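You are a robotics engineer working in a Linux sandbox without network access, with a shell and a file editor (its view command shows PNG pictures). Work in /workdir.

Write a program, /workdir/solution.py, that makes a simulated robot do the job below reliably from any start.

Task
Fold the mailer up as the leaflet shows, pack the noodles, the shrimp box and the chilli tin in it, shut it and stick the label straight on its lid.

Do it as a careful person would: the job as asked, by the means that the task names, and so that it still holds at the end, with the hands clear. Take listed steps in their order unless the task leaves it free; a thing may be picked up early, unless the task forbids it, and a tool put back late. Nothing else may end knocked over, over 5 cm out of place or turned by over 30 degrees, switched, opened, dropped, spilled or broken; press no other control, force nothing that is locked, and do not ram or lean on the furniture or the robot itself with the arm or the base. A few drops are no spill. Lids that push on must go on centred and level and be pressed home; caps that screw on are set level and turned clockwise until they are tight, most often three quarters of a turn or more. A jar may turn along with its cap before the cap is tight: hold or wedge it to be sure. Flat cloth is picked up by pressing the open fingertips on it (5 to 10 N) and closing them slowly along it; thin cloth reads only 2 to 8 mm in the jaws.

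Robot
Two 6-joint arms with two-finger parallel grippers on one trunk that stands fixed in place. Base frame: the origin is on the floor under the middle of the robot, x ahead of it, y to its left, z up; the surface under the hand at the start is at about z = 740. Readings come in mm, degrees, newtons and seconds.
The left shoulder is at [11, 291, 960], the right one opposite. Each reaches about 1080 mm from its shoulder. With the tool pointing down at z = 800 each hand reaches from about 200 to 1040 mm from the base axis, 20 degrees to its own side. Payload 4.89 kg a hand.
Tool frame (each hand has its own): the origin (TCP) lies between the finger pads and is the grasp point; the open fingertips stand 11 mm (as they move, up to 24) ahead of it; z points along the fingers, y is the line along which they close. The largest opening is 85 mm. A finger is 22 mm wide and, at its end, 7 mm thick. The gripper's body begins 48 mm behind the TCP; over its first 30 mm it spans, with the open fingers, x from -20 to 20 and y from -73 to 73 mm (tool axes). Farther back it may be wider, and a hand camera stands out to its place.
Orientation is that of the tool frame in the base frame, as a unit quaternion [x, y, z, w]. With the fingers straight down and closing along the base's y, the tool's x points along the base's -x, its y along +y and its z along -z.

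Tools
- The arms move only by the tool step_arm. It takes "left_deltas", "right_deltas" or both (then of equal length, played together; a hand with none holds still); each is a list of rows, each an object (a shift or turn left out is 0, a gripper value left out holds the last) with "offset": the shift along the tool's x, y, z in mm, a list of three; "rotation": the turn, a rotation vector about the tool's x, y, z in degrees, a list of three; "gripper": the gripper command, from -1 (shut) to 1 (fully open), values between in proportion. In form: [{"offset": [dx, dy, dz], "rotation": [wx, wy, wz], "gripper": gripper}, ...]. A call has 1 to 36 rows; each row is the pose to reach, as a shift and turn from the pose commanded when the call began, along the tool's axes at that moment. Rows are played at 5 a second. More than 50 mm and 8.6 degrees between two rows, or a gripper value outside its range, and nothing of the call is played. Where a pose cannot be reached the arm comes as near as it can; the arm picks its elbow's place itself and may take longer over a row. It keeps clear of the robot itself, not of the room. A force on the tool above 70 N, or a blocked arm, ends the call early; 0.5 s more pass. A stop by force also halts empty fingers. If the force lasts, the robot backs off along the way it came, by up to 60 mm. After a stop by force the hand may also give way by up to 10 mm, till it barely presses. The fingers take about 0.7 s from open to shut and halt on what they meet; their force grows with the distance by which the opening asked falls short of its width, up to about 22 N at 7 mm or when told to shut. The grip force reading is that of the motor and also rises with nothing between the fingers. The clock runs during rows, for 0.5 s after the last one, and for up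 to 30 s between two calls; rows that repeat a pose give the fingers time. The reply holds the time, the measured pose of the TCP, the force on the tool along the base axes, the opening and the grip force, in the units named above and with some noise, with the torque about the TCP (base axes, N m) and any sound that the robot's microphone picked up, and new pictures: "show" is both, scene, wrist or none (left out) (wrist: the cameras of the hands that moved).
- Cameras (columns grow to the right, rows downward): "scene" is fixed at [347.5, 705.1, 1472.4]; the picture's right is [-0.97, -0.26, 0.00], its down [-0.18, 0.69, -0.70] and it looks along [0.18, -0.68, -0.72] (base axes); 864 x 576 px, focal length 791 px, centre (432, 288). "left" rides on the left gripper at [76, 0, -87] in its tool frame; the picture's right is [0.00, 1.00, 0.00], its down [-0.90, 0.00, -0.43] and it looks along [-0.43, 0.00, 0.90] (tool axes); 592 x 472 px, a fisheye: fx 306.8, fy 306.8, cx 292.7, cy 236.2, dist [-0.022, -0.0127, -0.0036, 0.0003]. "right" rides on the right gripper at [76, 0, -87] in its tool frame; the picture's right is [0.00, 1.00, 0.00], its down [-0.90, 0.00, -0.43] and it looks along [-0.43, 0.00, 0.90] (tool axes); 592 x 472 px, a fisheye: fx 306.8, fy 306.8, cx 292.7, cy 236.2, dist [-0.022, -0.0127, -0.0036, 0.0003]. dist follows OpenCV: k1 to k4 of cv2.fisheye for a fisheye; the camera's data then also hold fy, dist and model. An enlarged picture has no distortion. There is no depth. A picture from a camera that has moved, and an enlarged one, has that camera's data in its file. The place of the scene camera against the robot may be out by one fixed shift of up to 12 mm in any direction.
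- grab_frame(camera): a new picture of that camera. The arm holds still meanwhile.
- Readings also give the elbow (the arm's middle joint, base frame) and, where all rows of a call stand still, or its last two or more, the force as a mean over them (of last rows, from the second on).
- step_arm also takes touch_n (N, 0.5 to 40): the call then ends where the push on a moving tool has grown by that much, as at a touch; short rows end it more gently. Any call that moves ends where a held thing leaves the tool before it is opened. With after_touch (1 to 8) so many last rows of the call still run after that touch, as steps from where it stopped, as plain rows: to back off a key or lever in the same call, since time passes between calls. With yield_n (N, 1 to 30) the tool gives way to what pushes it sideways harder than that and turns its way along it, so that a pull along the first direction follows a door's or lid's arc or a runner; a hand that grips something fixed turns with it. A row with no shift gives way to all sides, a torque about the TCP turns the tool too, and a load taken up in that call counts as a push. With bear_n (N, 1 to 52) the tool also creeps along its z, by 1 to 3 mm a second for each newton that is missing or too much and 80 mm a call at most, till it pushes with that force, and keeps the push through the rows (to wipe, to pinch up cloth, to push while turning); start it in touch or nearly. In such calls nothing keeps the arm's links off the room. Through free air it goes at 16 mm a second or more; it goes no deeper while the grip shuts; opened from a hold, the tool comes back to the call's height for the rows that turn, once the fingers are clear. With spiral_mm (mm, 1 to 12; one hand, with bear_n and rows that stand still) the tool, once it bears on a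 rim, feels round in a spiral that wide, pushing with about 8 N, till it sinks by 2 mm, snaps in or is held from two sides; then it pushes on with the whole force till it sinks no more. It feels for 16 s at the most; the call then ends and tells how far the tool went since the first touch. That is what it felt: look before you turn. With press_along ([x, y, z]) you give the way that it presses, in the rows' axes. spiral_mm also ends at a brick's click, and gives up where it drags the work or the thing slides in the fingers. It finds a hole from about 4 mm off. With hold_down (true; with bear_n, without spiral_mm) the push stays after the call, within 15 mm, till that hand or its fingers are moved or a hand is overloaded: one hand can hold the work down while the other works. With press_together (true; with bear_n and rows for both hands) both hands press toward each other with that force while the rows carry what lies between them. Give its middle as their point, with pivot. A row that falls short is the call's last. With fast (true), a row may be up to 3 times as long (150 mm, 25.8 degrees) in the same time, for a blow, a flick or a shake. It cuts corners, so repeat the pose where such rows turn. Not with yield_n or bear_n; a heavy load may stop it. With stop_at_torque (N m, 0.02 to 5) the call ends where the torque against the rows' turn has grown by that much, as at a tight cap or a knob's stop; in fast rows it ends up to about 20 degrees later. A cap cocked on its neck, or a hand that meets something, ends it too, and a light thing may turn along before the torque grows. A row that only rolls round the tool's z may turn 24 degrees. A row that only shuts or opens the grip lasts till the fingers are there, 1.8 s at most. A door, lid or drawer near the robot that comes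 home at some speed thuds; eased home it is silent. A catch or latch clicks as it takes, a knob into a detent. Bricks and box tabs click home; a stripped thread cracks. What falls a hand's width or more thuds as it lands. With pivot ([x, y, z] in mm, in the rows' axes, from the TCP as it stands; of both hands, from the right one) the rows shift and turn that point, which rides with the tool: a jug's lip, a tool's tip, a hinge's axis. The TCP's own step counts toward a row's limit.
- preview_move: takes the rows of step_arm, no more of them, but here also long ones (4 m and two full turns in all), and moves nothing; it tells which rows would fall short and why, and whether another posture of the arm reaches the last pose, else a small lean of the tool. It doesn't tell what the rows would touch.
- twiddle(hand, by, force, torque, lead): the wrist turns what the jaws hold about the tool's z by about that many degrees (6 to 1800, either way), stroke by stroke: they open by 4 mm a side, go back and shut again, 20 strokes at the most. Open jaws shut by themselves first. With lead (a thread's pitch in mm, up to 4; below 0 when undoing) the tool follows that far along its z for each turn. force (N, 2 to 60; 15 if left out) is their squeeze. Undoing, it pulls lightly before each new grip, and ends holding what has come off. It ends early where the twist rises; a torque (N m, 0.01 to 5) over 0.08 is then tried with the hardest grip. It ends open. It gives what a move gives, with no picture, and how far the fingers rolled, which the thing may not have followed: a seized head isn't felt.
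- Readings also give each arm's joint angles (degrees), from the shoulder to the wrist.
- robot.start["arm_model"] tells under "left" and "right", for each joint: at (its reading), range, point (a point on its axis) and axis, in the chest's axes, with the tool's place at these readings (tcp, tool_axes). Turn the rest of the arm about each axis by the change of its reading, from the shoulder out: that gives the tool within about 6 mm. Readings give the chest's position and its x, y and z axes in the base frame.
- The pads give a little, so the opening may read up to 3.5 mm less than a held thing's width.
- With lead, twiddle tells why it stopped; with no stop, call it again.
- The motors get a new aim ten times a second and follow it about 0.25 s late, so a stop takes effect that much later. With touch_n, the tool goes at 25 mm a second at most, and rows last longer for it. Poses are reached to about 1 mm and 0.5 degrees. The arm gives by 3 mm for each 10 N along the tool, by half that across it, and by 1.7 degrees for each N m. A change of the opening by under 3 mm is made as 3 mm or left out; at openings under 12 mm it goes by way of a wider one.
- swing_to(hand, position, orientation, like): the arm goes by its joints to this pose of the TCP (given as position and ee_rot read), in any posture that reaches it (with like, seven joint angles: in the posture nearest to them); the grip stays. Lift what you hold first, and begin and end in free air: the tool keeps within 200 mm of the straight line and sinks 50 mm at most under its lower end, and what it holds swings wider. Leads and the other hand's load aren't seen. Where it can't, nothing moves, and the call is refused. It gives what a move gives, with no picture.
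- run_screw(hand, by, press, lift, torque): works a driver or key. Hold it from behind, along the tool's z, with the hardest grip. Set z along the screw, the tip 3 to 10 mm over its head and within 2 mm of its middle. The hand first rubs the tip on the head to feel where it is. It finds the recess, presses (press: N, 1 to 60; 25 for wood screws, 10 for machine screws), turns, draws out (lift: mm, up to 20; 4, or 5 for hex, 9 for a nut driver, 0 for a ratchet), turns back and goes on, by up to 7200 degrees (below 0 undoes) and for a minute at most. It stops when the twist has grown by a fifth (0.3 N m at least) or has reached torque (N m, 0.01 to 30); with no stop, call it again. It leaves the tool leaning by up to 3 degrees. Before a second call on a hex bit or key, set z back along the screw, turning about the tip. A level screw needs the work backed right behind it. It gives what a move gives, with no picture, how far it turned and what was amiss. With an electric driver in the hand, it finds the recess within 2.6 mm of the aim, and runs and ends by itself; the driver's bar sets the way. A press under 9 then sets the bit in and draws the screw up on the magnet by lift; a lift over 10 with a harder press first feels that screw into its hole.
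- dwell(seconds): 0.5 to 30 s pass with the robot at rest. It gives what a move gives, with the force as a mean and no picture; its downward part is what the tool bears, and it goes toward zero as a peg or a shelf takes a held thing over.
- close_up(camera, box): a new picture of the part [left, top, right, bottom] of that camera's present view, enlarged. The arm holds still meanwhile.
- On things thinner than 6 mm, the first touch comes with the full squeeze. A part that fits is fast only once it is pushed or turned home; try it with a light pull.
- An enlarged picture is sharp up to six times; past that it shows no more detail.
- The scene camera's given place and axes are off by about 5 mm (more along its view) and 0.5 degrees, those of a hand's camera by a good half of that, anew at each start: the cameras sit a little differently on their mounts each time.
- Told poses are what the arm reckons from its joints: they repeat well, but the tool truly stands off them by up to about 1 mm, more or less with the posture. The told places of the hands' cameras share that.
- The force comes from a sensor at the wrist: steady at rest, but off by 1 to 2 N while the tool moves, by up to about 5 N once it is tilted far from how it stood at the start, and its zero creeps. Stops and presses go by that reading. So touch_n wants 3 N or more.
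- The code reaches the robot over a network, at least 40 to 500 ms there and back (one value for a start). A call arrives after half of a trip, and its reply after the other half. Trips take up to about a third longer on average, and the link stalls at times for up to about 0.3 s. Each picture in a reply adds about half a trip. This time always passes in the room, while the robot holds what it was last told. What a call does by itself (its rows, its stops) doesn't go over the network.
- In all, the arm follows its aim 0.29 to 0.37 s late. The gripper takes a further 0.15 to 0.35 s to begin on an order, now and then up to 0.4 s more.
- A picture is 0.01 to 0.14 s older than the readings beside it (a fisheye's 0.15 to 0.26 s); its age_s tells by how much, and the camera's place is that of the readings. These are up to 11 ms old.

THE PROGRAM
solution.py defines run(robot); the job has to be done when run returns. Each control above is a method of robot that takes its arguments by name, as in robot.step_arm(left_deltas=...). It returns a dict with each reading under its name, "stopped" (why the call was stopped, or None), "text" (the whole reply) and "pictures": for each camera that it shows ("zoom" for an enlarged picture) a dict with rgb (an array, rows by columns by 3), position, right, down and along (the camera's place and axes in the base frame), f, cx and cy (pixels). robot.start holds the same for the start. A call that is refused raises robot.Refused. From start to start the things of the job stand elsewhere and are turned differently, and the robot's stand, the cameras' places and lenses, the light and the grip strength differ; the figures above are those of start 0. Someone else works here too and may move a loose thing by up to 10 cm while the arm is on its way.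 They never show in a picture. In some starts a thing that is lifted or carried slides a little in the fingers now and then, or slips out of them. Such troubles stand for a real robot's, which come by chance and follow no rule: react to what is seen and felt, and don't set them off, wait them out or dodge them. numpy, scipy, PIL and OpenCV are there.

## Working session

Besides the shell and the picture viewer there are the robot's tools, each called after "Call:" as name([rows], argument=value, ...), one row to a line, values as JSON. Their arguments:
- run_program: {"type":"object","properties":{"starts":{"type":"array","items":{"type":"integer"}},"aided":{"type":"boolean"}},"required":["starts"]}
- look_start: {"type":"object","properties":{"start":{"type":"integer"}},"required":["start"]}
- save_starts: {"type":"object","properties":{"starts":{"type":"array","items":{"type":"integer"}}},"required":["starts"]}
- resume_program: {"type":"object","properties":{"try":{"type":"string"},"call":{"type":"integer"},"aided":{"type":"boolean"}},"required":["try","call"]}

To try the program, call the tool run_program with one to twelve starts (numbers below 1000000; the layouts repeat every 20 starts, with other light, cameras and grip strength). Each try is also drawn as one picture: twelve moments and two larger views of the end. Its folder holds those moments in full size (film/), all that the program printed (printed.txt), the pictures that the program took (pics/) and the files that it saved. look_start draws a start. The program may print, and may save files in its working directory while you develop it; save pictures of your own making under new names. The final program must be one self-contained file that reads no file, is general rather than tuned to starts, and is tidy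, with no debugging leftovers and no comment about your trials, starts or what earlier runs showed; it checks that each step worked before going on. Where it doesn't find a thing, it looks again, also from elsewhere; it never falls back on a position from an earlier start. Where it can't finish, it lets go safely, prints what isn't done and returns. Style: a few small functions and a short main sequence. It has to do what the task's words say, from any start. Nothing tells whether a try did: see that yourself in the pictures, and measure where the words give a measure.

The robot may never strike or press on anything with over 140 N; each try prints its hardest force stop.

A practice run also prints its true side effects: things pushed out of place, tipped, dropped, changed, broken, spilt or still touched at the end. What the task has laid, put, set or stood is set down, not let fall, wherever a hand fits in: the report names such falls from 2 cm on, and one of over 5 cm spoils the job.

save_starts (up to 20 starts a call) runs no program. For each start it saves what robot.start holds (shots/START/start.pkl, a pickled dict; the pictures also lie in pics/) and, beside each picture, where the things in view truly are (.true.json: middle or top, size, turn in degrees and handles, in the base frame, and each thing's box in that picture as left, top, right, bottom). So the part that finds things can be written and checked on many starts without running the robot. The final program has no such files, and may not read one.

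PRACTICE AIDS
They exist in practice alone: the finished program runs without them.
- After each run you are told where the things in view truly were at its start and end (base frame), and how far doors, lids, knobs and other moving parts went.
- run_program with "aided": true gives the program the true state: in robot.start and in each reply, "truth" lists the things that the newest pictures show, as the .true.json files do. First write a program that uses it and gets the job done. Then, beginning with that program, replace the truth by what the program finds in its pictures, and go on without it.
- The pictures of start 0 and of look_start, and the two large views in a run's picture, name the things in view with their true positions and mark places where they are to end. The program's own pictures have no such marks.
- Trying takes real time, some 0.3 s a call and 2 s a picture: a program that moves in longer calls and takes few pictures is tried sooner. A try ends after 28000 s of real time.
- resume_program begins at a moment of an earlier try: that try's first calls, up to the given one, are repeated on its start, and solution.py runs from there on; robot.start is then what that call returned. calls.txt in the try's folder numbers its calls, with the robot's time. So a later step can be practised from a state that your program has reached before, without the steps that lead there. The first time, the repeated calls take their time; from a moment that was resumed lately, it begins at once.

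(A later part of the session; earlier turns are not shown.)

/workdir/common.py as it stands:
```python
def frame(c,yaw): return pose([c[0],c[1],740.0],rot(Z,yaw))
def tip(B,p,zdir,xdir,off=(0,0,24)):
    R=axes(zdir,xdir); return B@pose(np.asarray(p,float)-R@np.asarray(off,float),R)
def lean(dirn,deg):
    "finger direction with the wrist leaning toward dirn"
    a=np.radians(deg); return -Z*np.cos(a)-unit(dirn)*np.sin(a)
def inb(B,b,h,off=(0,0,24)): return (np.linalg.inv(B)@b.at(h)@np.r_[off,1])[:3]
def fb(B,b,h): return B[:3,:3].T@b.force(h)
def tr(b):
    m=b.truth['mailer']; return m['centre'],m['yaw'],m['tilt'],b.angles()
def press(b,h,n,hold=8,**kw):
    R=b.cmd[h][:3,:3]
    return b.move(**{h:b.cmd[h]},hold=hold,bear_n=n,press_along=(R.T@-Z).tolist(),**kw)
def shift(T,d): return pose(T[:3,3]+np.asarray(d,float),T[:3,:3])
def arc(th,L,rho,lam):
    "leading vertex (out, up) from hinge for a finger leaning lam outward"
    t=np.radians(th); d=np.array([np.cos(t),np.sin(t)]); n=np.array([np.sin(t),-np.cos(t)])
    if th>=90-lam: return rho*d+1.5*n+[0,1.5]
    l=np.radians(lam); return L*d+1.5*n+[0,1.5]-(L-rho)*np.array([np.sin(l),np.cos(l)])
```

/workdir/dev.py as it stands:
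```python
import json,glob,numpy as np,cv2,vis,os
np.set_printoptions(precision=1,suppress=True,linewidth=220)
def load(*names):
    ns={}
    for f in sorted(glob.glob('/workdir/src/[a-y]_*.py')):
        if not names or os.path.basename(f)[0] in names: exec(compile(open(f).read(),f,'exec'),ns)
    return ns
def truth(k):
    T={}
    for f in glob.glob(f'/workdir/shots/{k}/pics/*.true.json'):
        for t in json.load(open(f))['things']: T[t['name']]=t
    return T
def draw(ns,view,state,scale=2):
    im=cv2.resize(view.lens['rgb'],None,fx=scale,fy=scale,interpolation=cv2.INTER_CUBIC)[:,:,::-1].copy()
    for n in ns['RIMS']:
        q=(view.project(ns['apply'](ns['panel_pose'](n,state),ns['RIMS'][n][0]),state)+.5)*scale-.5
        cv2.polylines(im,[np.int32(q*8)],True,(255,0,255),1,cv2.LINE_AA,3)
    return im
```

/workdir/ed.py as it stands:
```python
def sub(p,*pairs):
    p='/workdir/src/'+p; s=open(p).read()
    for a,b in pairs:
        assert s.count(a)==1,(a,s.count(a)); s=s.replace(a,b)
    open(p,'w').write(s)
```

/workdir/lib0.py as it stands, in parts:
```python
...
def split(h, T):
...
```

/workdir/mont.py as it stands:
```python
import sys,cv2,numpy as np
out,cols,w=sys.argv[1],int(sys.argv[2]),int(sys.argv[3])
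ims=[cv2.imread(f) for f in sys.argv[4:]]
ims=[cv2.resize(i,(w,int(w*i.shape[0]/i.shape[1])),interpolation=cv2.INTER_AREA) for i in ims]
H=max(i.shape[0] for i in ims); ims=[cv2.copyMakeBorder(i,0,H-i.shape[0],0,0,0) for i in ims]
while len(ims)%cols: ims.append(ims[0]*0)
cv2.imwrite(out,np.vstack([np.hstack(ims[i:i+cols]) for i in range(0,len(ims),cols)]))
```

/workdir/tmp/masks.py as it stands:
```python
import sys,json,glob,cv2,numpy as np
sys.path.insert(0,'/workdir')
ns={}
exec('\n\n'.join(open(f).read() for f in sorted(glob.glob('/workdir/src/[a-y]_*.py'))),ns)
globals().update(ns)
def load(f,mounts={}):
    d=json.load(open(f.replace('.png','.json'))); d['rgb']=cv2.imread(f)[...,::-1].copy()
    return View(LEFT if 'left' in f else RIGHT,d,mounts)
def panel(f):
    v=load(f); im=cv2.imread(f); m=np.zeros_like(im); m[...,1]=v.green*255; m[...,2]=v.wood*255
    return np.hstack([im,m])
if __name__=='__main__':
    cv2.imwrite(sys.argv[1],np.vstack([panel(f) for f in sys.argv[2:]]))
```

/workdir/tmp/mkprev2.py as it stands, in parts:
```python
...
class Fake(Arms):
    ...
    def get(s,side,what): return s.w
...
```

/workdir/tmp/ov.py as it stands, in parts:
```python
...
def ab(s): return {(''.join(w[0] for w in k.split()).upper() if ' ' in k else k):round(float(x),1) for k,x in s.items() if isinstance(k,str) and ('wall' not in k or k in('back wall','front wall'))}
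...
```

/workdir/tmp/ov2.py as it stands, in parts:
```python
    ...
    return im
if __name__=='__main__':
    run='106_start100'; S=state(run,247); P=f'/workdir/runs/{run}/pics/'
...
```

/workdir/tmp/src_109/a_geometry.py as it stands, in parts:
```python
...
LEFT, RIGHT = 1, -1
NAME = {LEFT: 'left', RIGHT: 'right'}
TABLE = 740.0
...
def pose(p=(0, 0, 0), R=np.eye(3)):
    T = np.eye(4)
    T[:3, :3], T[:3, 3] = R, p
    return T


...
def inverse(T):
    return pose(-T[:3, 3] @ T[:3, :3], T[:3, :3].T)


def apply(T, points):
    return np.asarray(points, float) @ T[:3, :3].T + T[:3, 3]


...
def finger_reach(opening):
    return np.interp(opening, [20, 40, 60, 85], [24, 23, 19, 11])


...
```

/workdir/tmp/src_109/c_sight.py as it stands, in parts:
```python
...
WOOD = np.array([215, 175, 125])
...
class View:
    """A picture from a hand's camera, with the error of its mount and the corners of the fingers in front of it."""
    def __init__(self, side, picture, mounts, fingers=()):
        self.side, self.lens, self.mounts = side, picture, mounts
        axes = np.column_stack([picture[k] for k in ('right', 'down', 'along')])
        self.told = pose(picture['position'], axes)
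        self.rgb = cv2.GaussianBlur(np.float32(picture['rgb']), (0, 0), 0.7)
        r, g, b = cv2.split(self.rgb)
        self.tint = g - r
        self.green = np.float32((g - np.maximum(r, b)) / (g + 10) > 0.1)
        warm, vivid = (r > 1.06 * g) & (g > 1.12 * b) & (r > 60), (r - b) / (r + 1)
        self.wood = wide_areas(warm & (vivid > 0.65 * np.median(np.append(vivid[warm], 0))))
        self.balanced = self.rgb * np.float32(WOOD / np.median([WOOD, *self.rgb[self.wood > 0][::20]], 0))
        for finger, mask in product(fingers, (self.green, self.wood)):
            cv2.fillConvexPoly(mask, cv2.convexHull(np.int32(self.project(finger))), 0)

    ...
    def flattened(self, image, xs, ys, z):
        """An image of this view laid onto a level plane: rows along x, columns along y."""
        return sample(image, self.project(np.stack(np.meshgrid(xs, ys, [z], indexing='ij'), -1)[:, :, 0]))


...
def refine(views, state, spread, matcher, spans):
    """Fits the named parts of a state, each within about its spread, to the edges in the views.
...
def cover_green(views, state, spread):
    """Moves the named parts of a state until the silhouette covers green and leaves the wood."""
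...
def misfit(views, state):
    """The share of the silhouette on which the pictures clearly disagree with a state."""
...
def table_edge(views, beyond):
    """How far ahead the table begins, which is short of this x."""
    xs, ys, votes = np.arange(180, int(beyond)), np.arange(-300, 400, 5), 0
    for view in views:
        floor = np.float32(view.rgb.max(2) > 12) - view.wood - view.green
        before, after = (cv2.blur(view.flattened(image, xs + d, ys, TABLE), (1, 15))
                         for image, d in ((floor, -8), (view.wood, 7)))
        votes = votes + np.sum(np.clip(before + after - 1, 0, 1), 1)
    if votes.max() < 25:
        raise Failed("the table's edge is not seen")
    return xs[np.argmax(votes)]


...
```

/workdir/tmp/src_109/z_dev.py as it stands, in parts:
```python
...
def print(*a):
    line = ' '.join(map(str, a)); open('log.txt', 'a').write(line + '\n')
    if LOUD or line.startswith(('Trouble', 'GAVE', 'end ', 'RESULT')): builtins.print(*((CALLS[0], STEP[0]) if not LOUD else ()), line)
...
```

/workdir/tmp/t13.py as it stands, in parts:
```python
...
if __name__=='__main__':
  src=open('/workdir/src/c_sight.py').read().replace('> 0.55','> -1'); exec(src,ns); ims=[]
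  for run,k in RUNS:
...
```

```bash
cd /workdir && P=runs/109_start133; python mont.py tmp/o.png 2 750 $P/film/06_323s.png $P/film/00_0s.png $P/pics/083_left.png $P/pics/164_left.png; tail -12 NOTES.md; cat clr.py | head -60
```

```text
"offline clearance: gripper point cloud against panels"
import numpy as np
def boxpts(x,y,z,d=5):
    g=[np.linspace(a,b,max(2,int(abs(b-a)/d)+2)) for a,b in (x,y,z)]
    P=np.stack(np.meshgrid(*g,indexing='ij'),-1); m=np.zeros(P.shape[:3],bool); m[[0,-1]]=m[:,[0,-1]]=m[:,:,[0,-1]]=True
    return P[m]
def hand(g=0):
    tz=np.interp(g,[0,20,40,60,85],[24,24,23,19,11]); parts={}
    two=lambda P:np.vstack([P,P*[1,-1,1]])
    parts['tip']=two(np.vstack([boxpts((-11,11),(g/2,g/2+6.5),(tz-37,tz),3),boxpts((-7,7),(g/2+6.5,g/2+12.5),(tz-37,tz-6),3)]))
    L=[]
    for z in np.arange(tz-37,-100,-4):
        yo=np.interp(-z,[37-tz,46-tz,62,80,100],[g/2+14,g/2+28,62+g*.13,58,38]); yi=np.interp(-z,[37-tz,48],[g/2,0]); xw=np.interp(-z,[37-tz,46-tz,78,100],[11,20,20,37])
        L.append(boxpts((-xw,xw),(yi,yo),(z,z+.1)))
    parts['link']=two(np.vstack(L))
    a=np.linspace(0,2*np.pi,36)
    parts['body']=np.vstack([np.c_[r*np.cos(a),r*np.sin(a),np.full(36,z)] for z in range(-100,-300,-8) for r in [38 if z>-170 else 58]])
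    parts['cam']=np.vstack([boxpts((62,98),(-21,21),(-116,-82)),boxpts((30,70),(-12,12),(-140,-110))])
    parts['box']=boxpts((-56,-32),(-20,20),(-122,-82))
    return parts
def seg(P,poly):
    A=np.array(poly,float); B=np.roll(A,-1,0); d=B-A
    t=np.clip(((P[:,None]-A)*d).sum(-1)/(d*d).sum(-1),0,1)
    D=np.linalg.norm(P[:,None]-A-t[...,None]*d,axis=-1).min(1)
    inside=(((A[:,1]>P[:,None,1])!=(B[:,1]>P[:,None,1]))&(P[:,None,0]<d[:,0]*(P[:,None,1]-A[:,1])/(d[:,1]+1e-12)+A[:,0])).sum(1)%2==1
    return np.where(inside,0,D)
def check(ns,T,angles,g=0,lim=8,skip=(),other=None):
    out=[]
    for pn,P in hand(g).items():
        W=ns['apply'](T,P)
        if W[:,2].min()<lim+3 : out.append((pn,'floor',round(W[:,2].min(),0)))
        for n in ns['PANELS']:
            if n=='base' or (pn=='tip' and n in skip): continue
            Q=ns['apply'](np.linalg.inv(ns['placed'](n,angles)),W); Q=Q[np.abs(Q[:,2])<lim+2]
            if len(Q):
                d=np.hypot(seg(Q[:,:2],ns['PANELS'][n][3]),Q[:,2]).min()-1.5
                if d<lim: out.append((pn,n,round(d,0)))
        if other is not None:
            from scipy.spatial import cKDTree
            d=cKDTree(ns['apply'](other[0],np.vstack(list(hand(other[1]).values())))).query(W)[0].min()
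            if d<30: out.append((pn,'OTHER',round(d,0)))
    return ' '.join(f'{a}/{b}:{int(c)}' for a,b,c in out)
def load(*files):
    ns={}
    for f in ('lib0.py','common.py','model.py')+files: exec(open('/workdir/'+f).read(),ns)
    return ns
```

View /workdir/tmp/o.png

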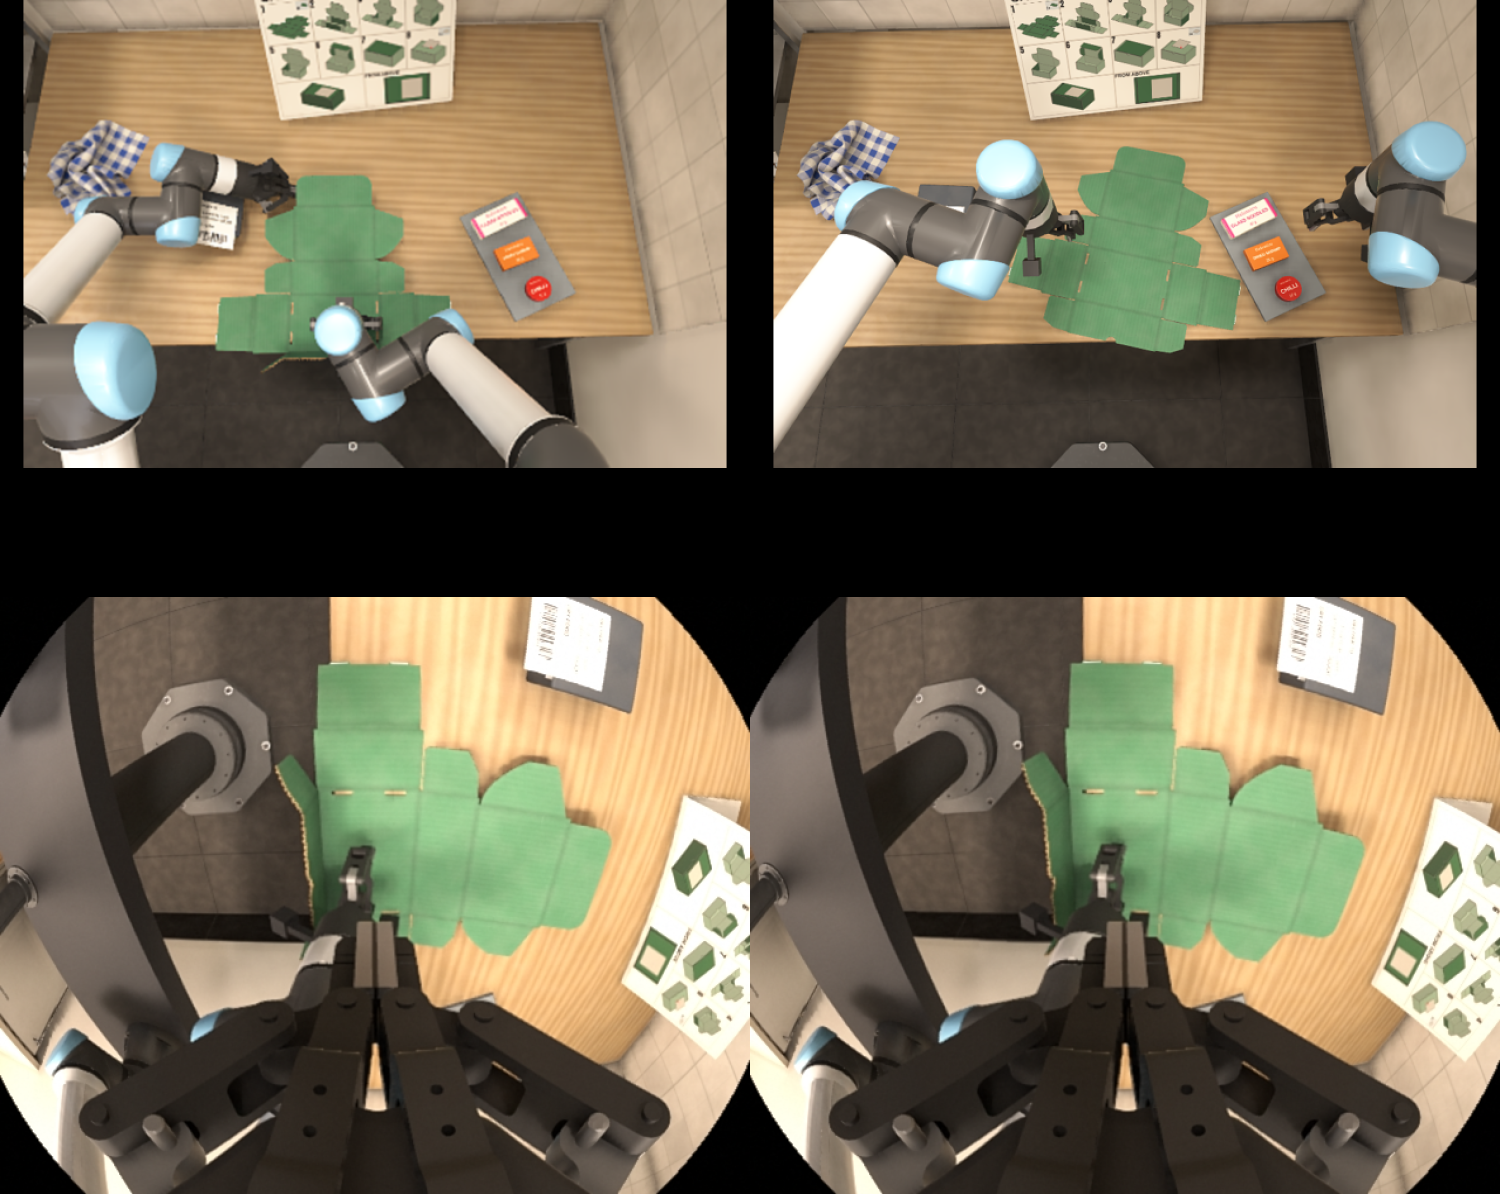

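```bash
cd /workdir && cat tmp/mkprev2.py; ls shots | tr '\n' ' '; ls shots/13 shots/13/pics; python - <<'E'
import json,glob
for s in range(20):
    T={}
    for f in glob.glob(f'/workdir/shots/{s}/**/*.true.json',recursive=True):
        d=json.load(open(f))
        for t in (d if isinstance(d,list) else d.get('things',d)):
            T[t['name']]=t
    if s==0: print([ (k,v.get('size')) for k,v in T.items() if 'mailer ' not in k])
    print(s,*[(k,T[k]['centre'][:2],T[k]['yaw']) for k in ('label','goods board') if k in T])
E
```

```text
"mkprev2.py KS STEPS OFFSETS : two-arm preview of the job; KS layouts, OFFSETS list of (dedge, dy)"
import sys; sys.path.insert(0,'/workdir')
from dev import *
LAY={}
edges=[284,382,332,384,284,284,381,384,284,382,284,483,434,481,332,332,383,284,283,384]
for k in range(20):
    T=truth(k); LAY[k]=dict(edge=edges[k],**{n:(*T[n]['centre'][:2],(T[n]['yaw']+180)%180-90) for n in ('mailer','noodles','shrimp box','chilli tin','label')})
src='\n\n'.join(open(f).read() for f in sorted(glob.glob('/workdir/src/[a-y]_*.py')))
src+=f'\nLAY={LAY!r}\nKS={list(eval(sys.argv[1]))}\nSTEPS={list(eval(sys.argv[2]))}\nOFFS={list(eval(sys.argv[3]))}\n'+'''
import traceback
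class Fake(Arms):
    def __init__(s):
        s.goal={side:pose((480,side*170,TABLE+370),DOWN) for side in NAME}; s.rec=[]; s.loads={}; s.seen={}; s.clicks=0; s.lifted=set(); s.w=3
    def move(s,paths,step=45,grip=None,rest=0,**o):
        f=[f for f in traceback.extract_stack() if f.name not in ('move','go','fly','travel','press','bear','hold_down','pinch','rise','let_go','grip','stand_by')][-1]
        rows=subdivided(s.goal,paths,45); n=len(next(iter(rows.values())))
        for i in range(n):
            for side in rows: s.goal[side]=rows[side][i]
            if (n-1-i)%2==0: s.rec.append((dict(s.goal),f'{f.name}:{f.lineno}'))
        if 'bear_n' in o: s.clicks+=1
        return o.get('touch_n')==4
    def grip(s,side,opening,rest=2): s.w=opening+8 if opening>30 else 3; return s.w
    def get(s,side,what): return s.w
    def at(s,side): return s.goal[side]
    def call(s,*a,**k): pass
    def look(s,side): return None
    def reaches(s,side,poses): return REAL.reaches(side,poses)
def inspect(arms,box,sides):
    box.update(box.aims); box.aims={}
    if arms.clicks>=box.get('slid',99): box.update(box.pop('to')); del box['slid']
    return frame_of(box)
def find(arms,name,views=()): return arms.seen[name]
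def spot_good(*a): return None
def fit_mailer(v,g,s): return g[0]
def label_on_lid(arms,box,side): return side==RIGHT and {'yaw':0}
_slide=slide_blank
def slide_blank(arms,box,x,y):
    box.update(to=dict(x=x,y=y,yaw=0),slid=arms.clicks+3); _slide(arms,box,x,y)
def finger_room(*a): return 40,40
def deltas2(start,poses):
    rows=deltas(start,poses); last=np.zeros(3)
    for r in rows:
        v=np.array(r['rotation']); n=np.linalg.norm(v)+1e-9
        last=min((v,v*(1-360/n)),key=lambda w:np.linalg.norm(w-last)); r['rotation']=last.tolist()
    return rows
def run(robot):
    global REAL
    REAL=real=Arms(robot)
    real.travel({side:pose((480,side*200,TABLE+370),DOWN) for side in NAME})
    for k,(dx,dy) in product(KS,OFFS):
        L=LAY[k]; L={n:(p[0]+dx,p[1]+dy,p[2]) if n!='edge' else p+dx for n,p in L.items()}
        a=Fake(); box=Mailer(zip(('x','y','yaw'),L['mailer'])); stand_by(a,box,LEFT,RIGHT)
        for n in (*GOODS,'label'): a.seen[n]=dict(x=L[n][0],y=L[n][1],yaw=L[n][2]*(n!='chilli tin'),z=FEEDER if n=='label' else BOARD)
        high=apply(thing_frame(a.seen['label']),[(-14,-59,0),(97,-59,0)])[:,1].min(); low=max(L[n][1] for n in GOODS)+82
        for i,(step,*args) in enumerate(plan(L['edge'],low,high).values()):
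            if i>max(STEPS): break
            n0=len(a.rec)
            try: step(a,box,*args)
            except Failed as e: print(k,i,'FAILED',e)
            if i not in STEPS: del a.rec[n0:]
        rec=[r for i,r in enumerate(a.rec) if i==0 or max(max(gap(r[0][s],a.rec[i-1][0][s])) for s in NAME)>1]
        bad={}
        for i in range(0,len(rec),22):
            chunk=rec[i:i+22]; lead={s:p[(len(p)-1)%4::4][:-1] for s,p in flights(real.goal,chunk[0][0]).items()}; nl=len(lead[1])
            try: text=robot.preview_move(**{f'{NAME[s]}_deltas':deltas2(real.goal[s],lead[s]+[T[s] for T,_ in chunk]) for s in NAME})['text']
            except robot.Refused as e: print(k,'refused',e); continue
            if 'short by' in text:
                open('log.txt','a').write(f'{k} {dx} {dy} {i} lead {nl} {[t for _,t in chunk]} {text}\\n')
                for line in text.split('\\n'):
                    for m in re.finditer(r'\\(row (\\d+): ([^;]*); short by ([\\d.]+) mm and ([\\d.]+)',line):
                        j=int(m[1])-1-nl; key=j>=0 and (line[:1],chunk[j][1],m[2][:30])
                        if key: bad[key]=max(bad.get(key,(0,0)),(float(m[3]),float(m[4])))
        if bad: print(k,(dx,dy),bad)
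'''
open('/workdir/solution.py','w').write(src)
0 1 10 11 12 13 14 15 16 17 18 19 2 3 4 5 6 7 8 9 shots/13:
pics
start.pkl

shots/13/pics:
000_left.json
000_left.png
000_left.true.json
000_right.json
000_right.png
000_right.true.json
000_scene.json
000_scene.png
000_scene.true.json
[('mailer', [196.0, 123.0, 3.0]), ('noodles', [120.0, 50.0, 17.0]), ('shrimp box', [85.0, 50.0, 16.0]), ('chilli tin', [54.0, 54.0, 16.0]), ('label', [92.0, 92.0, 0.0]), ('goods board', [150.0, 260.0, 10.0])]
0 ('label', [519.0, 289.0], -57.0) ('goods board', [480.0, -373.0], -85.0)
1 ('label', [640.0, 369.0], -105.0) ('goods board', [612.0, -346.0], -66.0)
2 ('label', [588.0, 420.0], -83.0) ('goods board', [559.0, -339.0], -69.0)
3 ('label', [631.0, 338.0], -124.0) ('goods board', [589.0, -380.0], -89.0)
4 ('label', [548.0, 434.0], -58.0) ('goods board', [468.0, -287.0], -96.0)
5 ('label', [571.0, 423.0], -106.0) ('goods board', [503.0, -300.0], -91.0)
6 ('label', [587.0, 400.0], -109.0) ('goods board', [556.0, -336.0], -82.0)
7 ('label', [620.0, 395.0], -96.0) ('goods board', [595.0, -328.0], -81.0)
8 ('label', [532.0, 468.0], -91.0) ('goods board', [468.0, -292.0], -95.0)
9 ('label', [582.0, 297.0], -73.0) ('goods board', [621.0, -429.0], -79.0)
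10 ('label', [517.0, 367.0], -121.0) ('goods board', [495.0, -353.0], -77.0)
11 ('label', [664.0, 494.0], -110.0) ('goods board', [659.0, -299.0], -87.0)
12 ('label', [636.0, 401.0], -71.0) ('goods board', [666.0, -350.0], -99.0)
13 ('label', [725.0, 303.0], -94.0) ('goods board', [666.0, -403.0], -67.0)
14 ('label', [548.0, 468.0], -103.0) ('goods board', [557.0, -295.0], -89.0)
15 ('label', [586.0, 450.0], -78.0) ('goods board', [561.0, -270.0], -88.0)
16 ('label', [574.0, 434.0], -97.0) ('goods board', [554.0, -281.0], -90.0)
17 ('label', [458.0, 400.0], -91.0)
18 ('label', [481.0, 462.0], -68.0) ('goods board', [479.0, -302.0], -66.0)
19 ('label', [615.0, 493.0], -111.0) ('goods board', [616.0, -282.0], -74.0)
```

```bash
cd /workdir && head -16 runs/109_start133/log.txt | cut -c1-200; for d in runs/109_* runs/106_*; do echo "$d $(grep -m1 plan $d/log.txt | cut -c1-40)"; done; P=runs/109_start133/pics; python tmp/masks.py tmp/o.png $P/006_left.png $P/007_right.png
```

```text
== survey () call 0 t 0.0
  spot 6 label [727.3 304.1 815.   -4.   96.9] None
  spot 6 noodles None None
  spot 8 noodles [ 746.  -370.   750.    26.     0.9] None
  spot 8 shrimp box [ 665.  -400.   750.    22.     0.8] None
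  spot 8 chilli tin [ 587.  -442.   750.     0.     0.8] None
  plan [ 409.  -288.   238.5] mounts [[-0.3, 5.0, -3.9, -0.3, 0.0, -0.2], [0.9, 0.4, 1.0, -0.1, 0.0, -0.0]]
== fold_front [409.    0.2] call 9 t 23.1
  see 12 [614.5 -86.2 -13.6] err  mf 0.000/1 0.3s
  see 21 [538.  -11.4  -2.1] err  mf 0.009/2 0.9s
  see 24 [521.2  -1.   -0.4] err  mf 0.008/2 0.9s
  see 27 [520.1   0.9  -0.5] err  mf 0.000/1 0.2s
  see 39 [522.7  -0.    0. ] err  mf 0.000/1 0.6s FW=88/? LFE=-33/? RFE=-34/?
== fold_back [529] call 39 t 98.3
  see 41 [523.    0.3  -0. ] err  mf 0.003/1 0.2s
  see 57 [527.   -0.1  -0.4] err  mf 0.000/1 0.6s tip=14/? BW=14/? FW=83/?
runs/109_start122   plan [ 333.  -228.   361.5] mounts [[-
runs/109_start123   plan [ 382.  -294.   237.8] mounts [[3
runs/109_start124   plan [ 282.  -198.   378.6] mounts [[-
runs/109_start125   plan [ 333.  -213.   342.3] mounts [[2
runs/109_start127   plan [ 384.  -234.   327.9] mounts [[2
runs/109_start131   plan [ 484.  -210.   411.5] mounts [[2
runs/109_start132   plan [ 433.  -255.   342.1] mounts [[3
runs/109_start133   plan [ 409.  -288.   238.5] mounts [[-
runs/109_start136   plan [ 381.  -198.   364.2] mounts [[3
runs/109_start137   plan [ 282.  -246.   342.4] mounts [[-
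runs/109_start138   plan [ 283.  -186.   404.4] mounts [[1
runs/109_start139   plan [ 382.  -174.   408.4] mounts [[0
runs/106_start100   plan [ 279.  -285.   234.2] mounts [[-
runs/106_start101   plan [ 382.  -228.   289.1] mounts [[1
runs/106_start106   plan [ 384.  -243.   314.1] mounts [[1
runs/106_start108   plan [ 283.  -204.   410.5] mounts [[0
runs/106_start109   plan [ 382.  -330.   236.4] mounts [[0
runs/106_start110   plan [ 283.  -252.   266.8] mounts [[5
runs/106_start114   plan [ 332.  -210.   391.8] mounts [[-
runs/106_start115   plan [ 332.  -183.   390.7] mounts [[2
```

View /workdir/tmp/o.png

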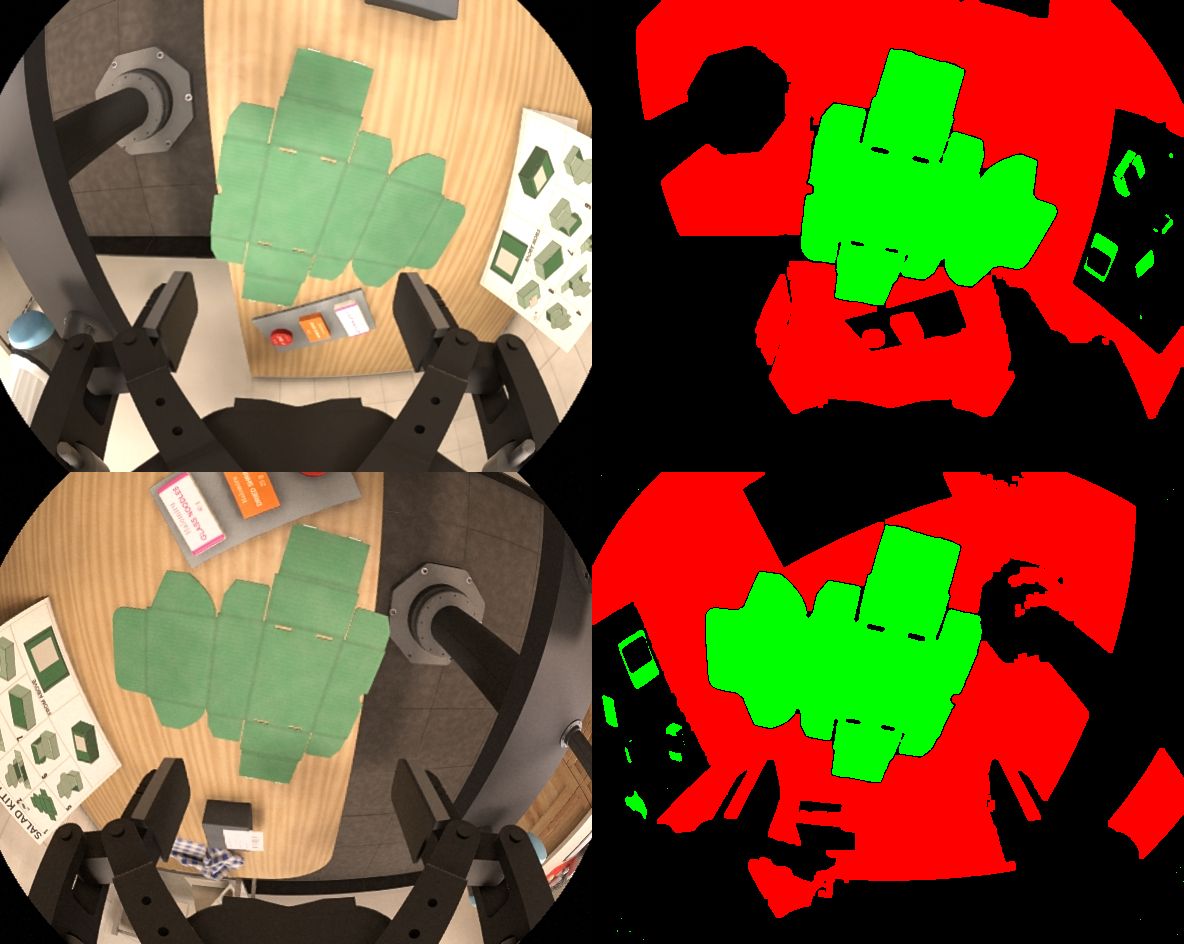

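```bash
cd /workdir && python - <<'E'
from ed import sub
sub('c_sight.py',('''        self.balanced = self.rgb * np.float32(WOOD / np.median([WOOD, *self.rgb[self.wood > 0][::20]], 0))
        for finger, mask in product(fingers, (self.green, self.wood)):
''','''        self.table = self.wood * (r > 0.6 * np.percentile(np.append(r[self.wood > 0], 0), 80))
        self.balanced = self.rgb * np.float32(WOOD / np.median([WOOD, *self.rgb[self.table > 0][::20]], 0))
        for finger, mask in product(fingers, (self.green, self.wood, self.table)):
'''),
('''        floor = np.float32(view.rgb.max(2) > 12) - view.wood - view.green
''','''        floor = np.float32(view.rgb.max(2) > 12) - view.table - view.green
'''),("((floor, -8), (view.wood, 7))","((floor, -8), (view.table, 7))"))
E
cat > tmp/edge_t.py <<'E'
import sys,re,os,glob; sys.path.insert(0,'/workdir/tmp')
from ov2 import *
edges=[284,382,332,384,284,284,381,384,284,382,284,483,434,481,332,332,383,284,283,384]; edges[5]=333
def votes_of(views,beyond,old):
    xs, ys, votes = np.arange(180, int(beyond)), np.arange(-300, 400, 5), 0
    for view in views:
        t=view.wood if old else view.table
        floor = np.float32(view.rgb.max(2) > 12) - t - view.green
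        before, after = (cv2.blur(view.flattened(image, xs + d, ys, TABLE), (1, 15)) for image, d in ((floor, -8), (t, 7)))
        votes = votes + np.sum(np.clip(before + after - 1, 0, 1), 1)
    i=np.argmax(votes); return xs[i],round(votes[i]),round(votes[abs(xs-xs[i])>20].max())
for d in sorted(glob.glob('/workdir/runs/*')):
    if not os.path.exists(d+'/pics/006_left.png') or not os.path.exists(d+'/states.txt'): continue
    k=int(d.split('start')[1]); R=list(map(eval,open(d+'/states.txt')))
    if R[0][1]!='survey': continue
    S=R[0][2]
    try: vs=[load(d+'/pics/'+f,S['mounts']) for f in ('006_left.png','007_right.png')]
    except Exception as e: print(d,e); continue
    print(os.path.basename(d),edges[k%20],'old',*votes_of(vs,S['box']['x']-50,1),'new',*votes_of(vs,S['box']['x']-50,0))
E
python tmp/edge_t.py
```

```text
101_start1 382 old 380 125 6 new 384 126 0
101_start21 382 old 382 127 0 new 384 124 0
101_start3 384 old 382 151 4 new 384 164 4
101_start36 383 old 384 191 2 new 386 189 2
101_start5 333 old 331 179 2 new 334 181 2
101_start82 332 old 332 151 0 new 335 152 0
104_start11 483 old 484 134 1 new 486 129 1
104_start17 284 old 285 134 3 new 286 137 2
104_start21 382 old 382 127 0 new 384 124 0
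104_start84 284 old 282 156 1 new 285 154 1
106_start100 284 old 279 133 9 new 285 225 12
106_start101 382 old 382 131 0 new 385 132 0
106_start106 381 old 383 247 2 new 385 251 2
106_start108 284 old 283 170 14 new 284 170 14
106_start109 382 old 382 83 1 new 385 85 1
106_start110 284 old 283 132 1 new 285 126 1
106_start114 332 old 332 152 1 new 334 150 1
106_start115 332 old 332 74 8 new 335 85 11
109_start122 332 old 333 116 18 new 336 150 0
109_start123 384 old 382 159 2 new 384 171 2
109_start124 284 old 282 155 1 new 284 155 1
109_start125 333 old 333 170 3 new 335 185 2
109_start127 384 old 384 131 0 new 385 127 0
109_start131 483 old 484 127 1 new 485 131 1
109_start132 434 old 433 125 16 new 436 128 16
109_start133 481 old 464 24 19 new 486 143 13
109_start136 383 old 382 68 28 new 384 217 17
109_start137 284 old 282 109 12 new 285 108 12
109_start138 283 old 283 178 16 new 286 214 9
109_start139 384 old 382 117 13 new 384 204 1
```

```bash
cd /workdir && head -12 runs/109_start136/log.txt | cut -c1-250; sed -n '/== fold_side \[  1/,/== place/p' runs/109_start136/log.txt | cut -c1-200; echo; sed -n '/== pack/,/== fold_wing/p' runs/109_start138/log.txt | cut -c1-200; echo; sed -n '/== pack/,/== fold_wing/p' runs/109_start127/log.txt | cut -c1-200;  echo; sed -n '/== pack/,/== fold_wing/p' runs/109_start123/log.txt | cut -c1-200; P=runs/109_start136/pics; ls $P | grep png | head -12; python tmp/masks.py tmp/o.png $P/002_left.png $P/003_right.png
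```

```text
== survey () call 0 t 0.0
Trouble: the mailer is not seen in the shape that it should have.
  spot 9 label [574.1 434.3 815.   -6.8  94.2] None
  spot 9 noodles [ 641. -283.  750.    2.    1.] None
  spot 9 shrimp box [ 554.  -280.   750.    -2.     0.9] None
  spot 9 chilli tin [ 464. -283.  750.    0.    1.] None
  plan [ 381.  -198.   364.2] mounts [[3.1, 2.4, 5.7, -0.2, 0.1, -0.1], [0.8, 0.8, -1.3, -0.2, -0.1, 0.0]]
== fold_front [381  92] call 10 t 20.8
  see 13 [558.3  67.2 -30. ] err  mf 0.000/1 0.3s
  see 22 [514.4  90.8  -9.2] err  mf 0.008/2 1.1s
  see 25 [499.2  93.   -3. ] err  mf 0.008/2 0.9s
  see 28 [493.4  91.4  -0.8] err  mf 0.007/2 0.9s
== fold_side [  1.  501.  -30.8] call 137 t 318.4
  see 139 [503.7  84.2  -0.7] err  mf 0.005/1 0.3s
  see 144 [500.9 -31.2   0. ] err  mf 0.004/1 0.3s
Trouble: something is in the way beside the left wall.
  see 166 [516.5 -45.3   7.6] err  mf 0.001/1 0.8s LOW=0/? LWT=1/? LIW=0/?
  see 168 [516.6 -43.9   7.8] err  mf 0.002/1 0.3s
  see 173 [503.6 -31.1   0.2] err  mf 0.002/1 0.3s
     199 heard: click, click
  see 208 [504.4 -31.9   0. ] err  mf 0.003/1 0.6s BW=89/? FW=91/?
== place_tray [521.   83.1] call 208 t 464.9

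== pack ['noodles' '3'] call 185 t 438.4
  see 188 [499.8 109.7  -0.7] err  mf 0.000/1 0.3s
  see 192 [499.6 109.9  -0.5] err  mf 0.001/1 0.3s
  spot 194 noodles [ 560. -268.  750.   26.    1.] None
== pack ['shrimp box' '20'] call 205 t 485.1
  spot 207 shrimp box [ 479.  -298.   750.    22.     0.9] None
Trouble: there is nothing under the fingers.
    stop 216 stopped in row 2 (left hand): the held thing left the tool; the commanded pose is now the measured o
  see 221 [499.9 109.7  -0.3] err  mf 0.000/1 0.7s
  see 224 [501.4 109.1  -1. ] err  mf 0.001/1 0.3s
  see 228 [501.2 108.3  -1. ] err  mf 0.005/1 0.3s
  spot 230 shrimp box [ 524.  -274.   750.    18.     0.9] None
  spot 232 shrimp box [ 524.  -274.   750.    18.     0.9] None
== pack ['chilli tin' '36'] call 243 t 559.0
  spot 245 chilli tin [ 401.  -340.   750.     0.     0.9] None
== fold_wing [-1] call 256 t 587.2

== pack ['noodles' '3'] call 182 t 461.4
  see 185 [523.9  46.7  -1.1] err  mf 0.000/1 0.3s
  see 189 [523.9  45.6  -0.8] err  mf 0.000/1 0.2s
  spot 191 noodles [ 680.  -316.   750.    10.     0.9] None
== pack ['shrimp box' '20'] call 202 t 512.4
  spot 204 shrimp box [ 593. -325.  750.    6.    1.] None
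    stop 212 stopped in row 13 (right hand): the held thing left the tool; the commanded pose is now the measured
     212 heard: thud
Trouble: the shrimp box slipped from the fingers.
    stop 217 stopped in row 2 (left hand): the held thing left the tool; the commanded pose is now the measured o
  see 222 [524.   46.8  -0.8] err  mf 0.000/1 0.7s
  see 225 [523.6  46.3  -0.7] err  mf 0.000/1 0.3s
  see 229 [524.1  45.2  -0.9] err  mf 0.000/1 0.3s
  spot 233 shrimp box None None
  spot 235 shrimp box [ 506.  -127.   750.    -2.     0.8] None
  spot 237 shrimp box [ 509.  -121.   750.    -2.     0.8] None
Trouble: the fingers have missed the shrimp box.
    stop 249 stopped in row 2 (left hand): the held thing left the tool; the commanded pose is now the measured o
  see 254 [524.1  46.6  -0.8] err  mf 0.000/1 0.6s
  see 257 [524.   46.6  -0.8] err  mf 0.000/1 0.3s
  see 261 [524.9  45.7  -1. ] err  mf 0.000/1 0.3s
  spot 265 shrimp box None None
  spot 267 shrimp box [ 431.  -136.   750.     2.     0.8] None
  spot 269 shrimp box [ 431.  -133.   750.     2.     0.8] None
== pack ['chilli tin' '36'] call 280 t 679.6
  spot 282 chilli tin [ 506.  -343.   750.     0.     0.9] None
    stop 290 stopped in row 15 (right hand): the held thing left the tool; the commanded pose is now the measured
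Trouble: the chilli tin slipped from the fingers.
    stop 295 stopped in row 2 (left hand): the held thing left the tool; the commanded pose is now the measured o
  see 300 [525.2  46.5  -0.9] err  mf 0.000/1 0.6s
  see 303 [525.7  46.2  -0.8] err  mf 0.000/1 0.3s
  see 307 [525.7  45.   -1.1] err  mf 0.000/1 0.3s
== fold_wing [-1] call 325 t 773.7

== pack ['noodles' '3'] call 195 t 428.0
  see 198 [521.8 -28.   -0.7] err  mf 0.000/1 0.3s
  see 202 [520.8 -28.7  -0.4] err  mf 0.000/1 0.3s
  spot 204 noodles [ 677. -379.  750.    2.    1.] None
== pack ['shrimp box' '20'] call 215 t 472.1
  spot 217 shrimp box [ 590.  -376.   750.    -2.     0.9] None
== pack ['chilli tin' '36'] call 228 t 500.4
  spot 230 chilli tin [ 503.  -382.   750.     0.     0.9] None
    stop 238 stopped in row 14 (right hand): the held thing left the tool; the commanded pose is now the measured
Trouble: the chilli tin slipped from the fingers.
    stop 243 stopped in row 2 (left hand): the held thing left the tool; the commanded pose is now the measured o
  see 248 [520.5 -28.   -0.2] err  mf 0.000/1 0.6s
  see 251 [520.3 -28.2  -0.1] err  mf 0.000/1 0.3s
  see 255 [520.6 -29.3  -0.3] err  mf 0.001/1 0.3s
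  spot 259 chilli tin [ 509. -184.  750.    0.    1.] None
  spot 261 chilli tin [ 509. -184.  750.    0.    1.] None
== fold_wing [-1] call 272 t 578.3
000_left.png
000_right.png
000_scene.png
002_left.png
003_right.png
006_left.png
007_right.png
010_left.png
011_right.png
015_left.png
016_right.png
027_left.png
```

View /workdir/tmp/o.png

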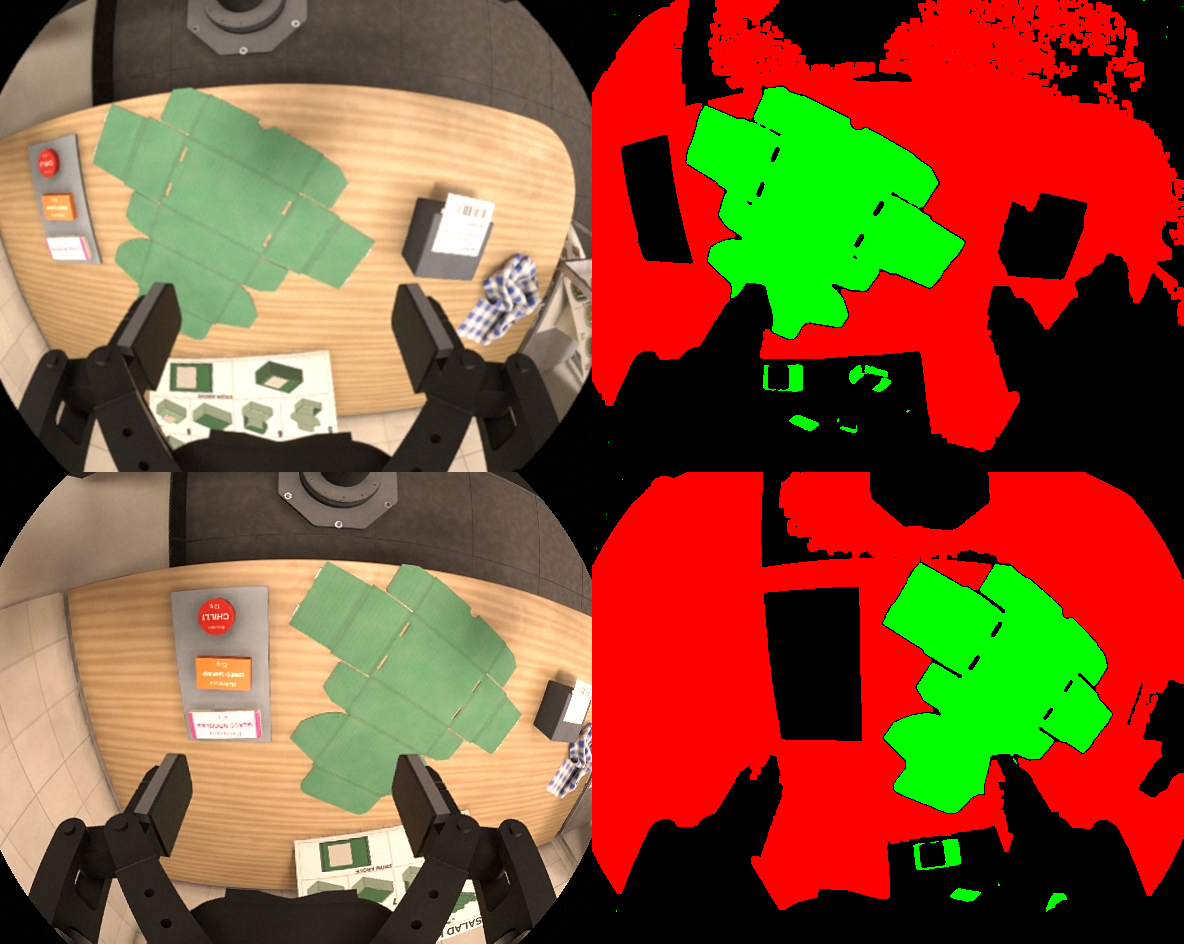

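```bash
cd /workdir && cat > tmp/sv.py <<'E'
import sys,re,os,glob,time; sys.path.insert(0,'/workdir/tmp')
from ov2 import *
import masks
play = {(side, i): spread for side in NAME for i, spread in enumerate((3, 3, 4, 0.3, 0.3, 0.3))}
def withfingers(f):
    d=json.load(open(f.replace('.png','.json'))); d['rgb']=cv2.imread(f)[...,::-1].copy()
    axes=np.column_stack([d[k] for k in('right','down','along')])
    C=pose((76,0,-87),np.column_stack([(0,1,0),(-.9,0,-.43),(-.43,0,.9)])); T=pose(d['position'],axes)@inverse(C); opening=85
    finger = np.array([(x, opening / 2 + y, finger_reach(opening) + z) for x in (-13, 13) for y, z in ((-2, 2), (11, 2), (-2, -60), (36, -60))])
    return View(LEFT if 'left' in f else RIGHT,d,{},[apply(T, finger * (1, way, 1)) for way in (-1, 1)])
if __name__=='__main__':
  for pics in (('002_left','003_right'),('006_left','007_right')):
    vs=[withfingers(f'/workdir/runs/109_start136/pics/{p}.png') for p in pics]
    near, wide = {'x': 8, 'y': 8, 'yaw': 3, **play}, {'x': 60, 'y': 60, 'yaw': 15}
    for turn in (0,35,-35):
        g=cover_green(vs,{'x':500,'y':0,'yaw':turn},wide); fit,_=refine(vs,g,near,mailer_edges,(10,5,3,2))
        print(pics[0],turn,ab(g),misfit(vs,g),ab(fit),misfit(vs,fit),np.round([v for k,v in fit.items() if not isinstance(k,str)],1))
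E
python tmp/sv.py; head -12 runs/109_start136/calls.txt; cat runs/109_start136/pics/002_left.json runs/109_start136/pics/006_left.json; P=runs/109_start136/pics; python mont.py tmp/o.png 2 592 $P/002_left.png $P/003_right.png $P/006_left.png $P/007_right.png
```

```text
002_left 0 {'x': 554.0, 'y': 66.0, 'yaw': -30.0} 0.00013583819 {'x': 556.3, 'y': 65.5, 'yaw': -29.9} 0.0 [ 1.1 -0.5  4.2 -0.4  0.2 -0.  -1.   0.1 -2.  -0.1 -0.1  0. ]
002_left 35 {'x': 584.0, 'y': -15.0, 'yaw': 78.5} 0.19896685 {'x': 590.1, 'y': 32.1, 'yaw': 77.9} 0.2000563 [ 1.6  0.  -6.  -0.7  4.3 -0.1 -3.  -0.4 18.4 -0.   4.4  0.9]
002_left -35 {'x': 557.0, 'y': 66.0, 'yaw': -30.5} 0.0014174151 {'x': 556.6, 'y': 65.6, 'yaw': -29.9} 0.0 [ 0.9 -0.3  4.3 -0.4  0.3 -0.  -0.8  0.2 -1.8 -0.1 -0.1  0. ]
006_left 0 {'x': 554.0, 'y': 66.0, 'yaw': -30.0} 0.00012236241 {'x': 556.2, 'y': 65.1, 'yaw': -30.0} 0.0 [ 1.3 -0.6  4.7 -0.3  0.2 -0.  -1.   0.2 -2.1 -0.1 -0.1  0. ]
006_left 35 {'x': 584.0, 'y': -15.0, 'yaw': 78.5} 0.19289702 {'x': 583.0, 'y': 39.2, 'yaw': 78.3} 0.19310929 [  1.3   0.3 -16.9  -0.1   5.6  -0.2  -5.   -0.   47.6   0.    6.6   0.3]
006_left -35 {'x': 551.0, 'y': 60.0, 'yaw': -29.0} 0.004409861 {'x': 556.1, 'y': 64.6, 'yaw': -30.0} 0.0 [ 0.7 -0.9  4.6 -0.4  0.2 -0.  -1.4  0.2 -2.1 -0.  -0.1  0.1]
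1 2.0 s step_arm
2 2.0 s grab_frame
3 2.2 s grab_frame
4 9.4 s step_arm
5 9.4 s grab_frame
6 9.6 s grab_frame
7 15.7 s step_arm
8 15.8 s grab_frame
9 15.9 s grab_frame
10 20.8 s step_arm
11 24.6 s step_arm
12 24.7 s grab_frame
{"position": [404.0, 170.0, 1197.3], "right": [0.002, 1.0, -0.0022], "down": [0.903, -0.0008, 0.4295], "along": [0.4295, -0.0028, -0.903], "f": 306.8, "cx": 292.7, "cy": 236.2, "fy": 306.8, "dist": [-0.022, -0.0127, -0.0036, 0.0003], "model": "fisheye", "age_s": 0.195}{"position": [404.1, 170.0, 1197.3], "right": [0.002, 1.0, -0.0022], "down": [0.9032, -0.0008, 0.4292], "along": [0.4292, -0.0029, -0.9032], "f": 306.8, "cx": 292.7, "cy": 236.2, "fy": 306.8, "dist": [-0.022, -0.0127, -0.0036, 0.0003], "model": "fisheye", "age_s": 0.167}
```

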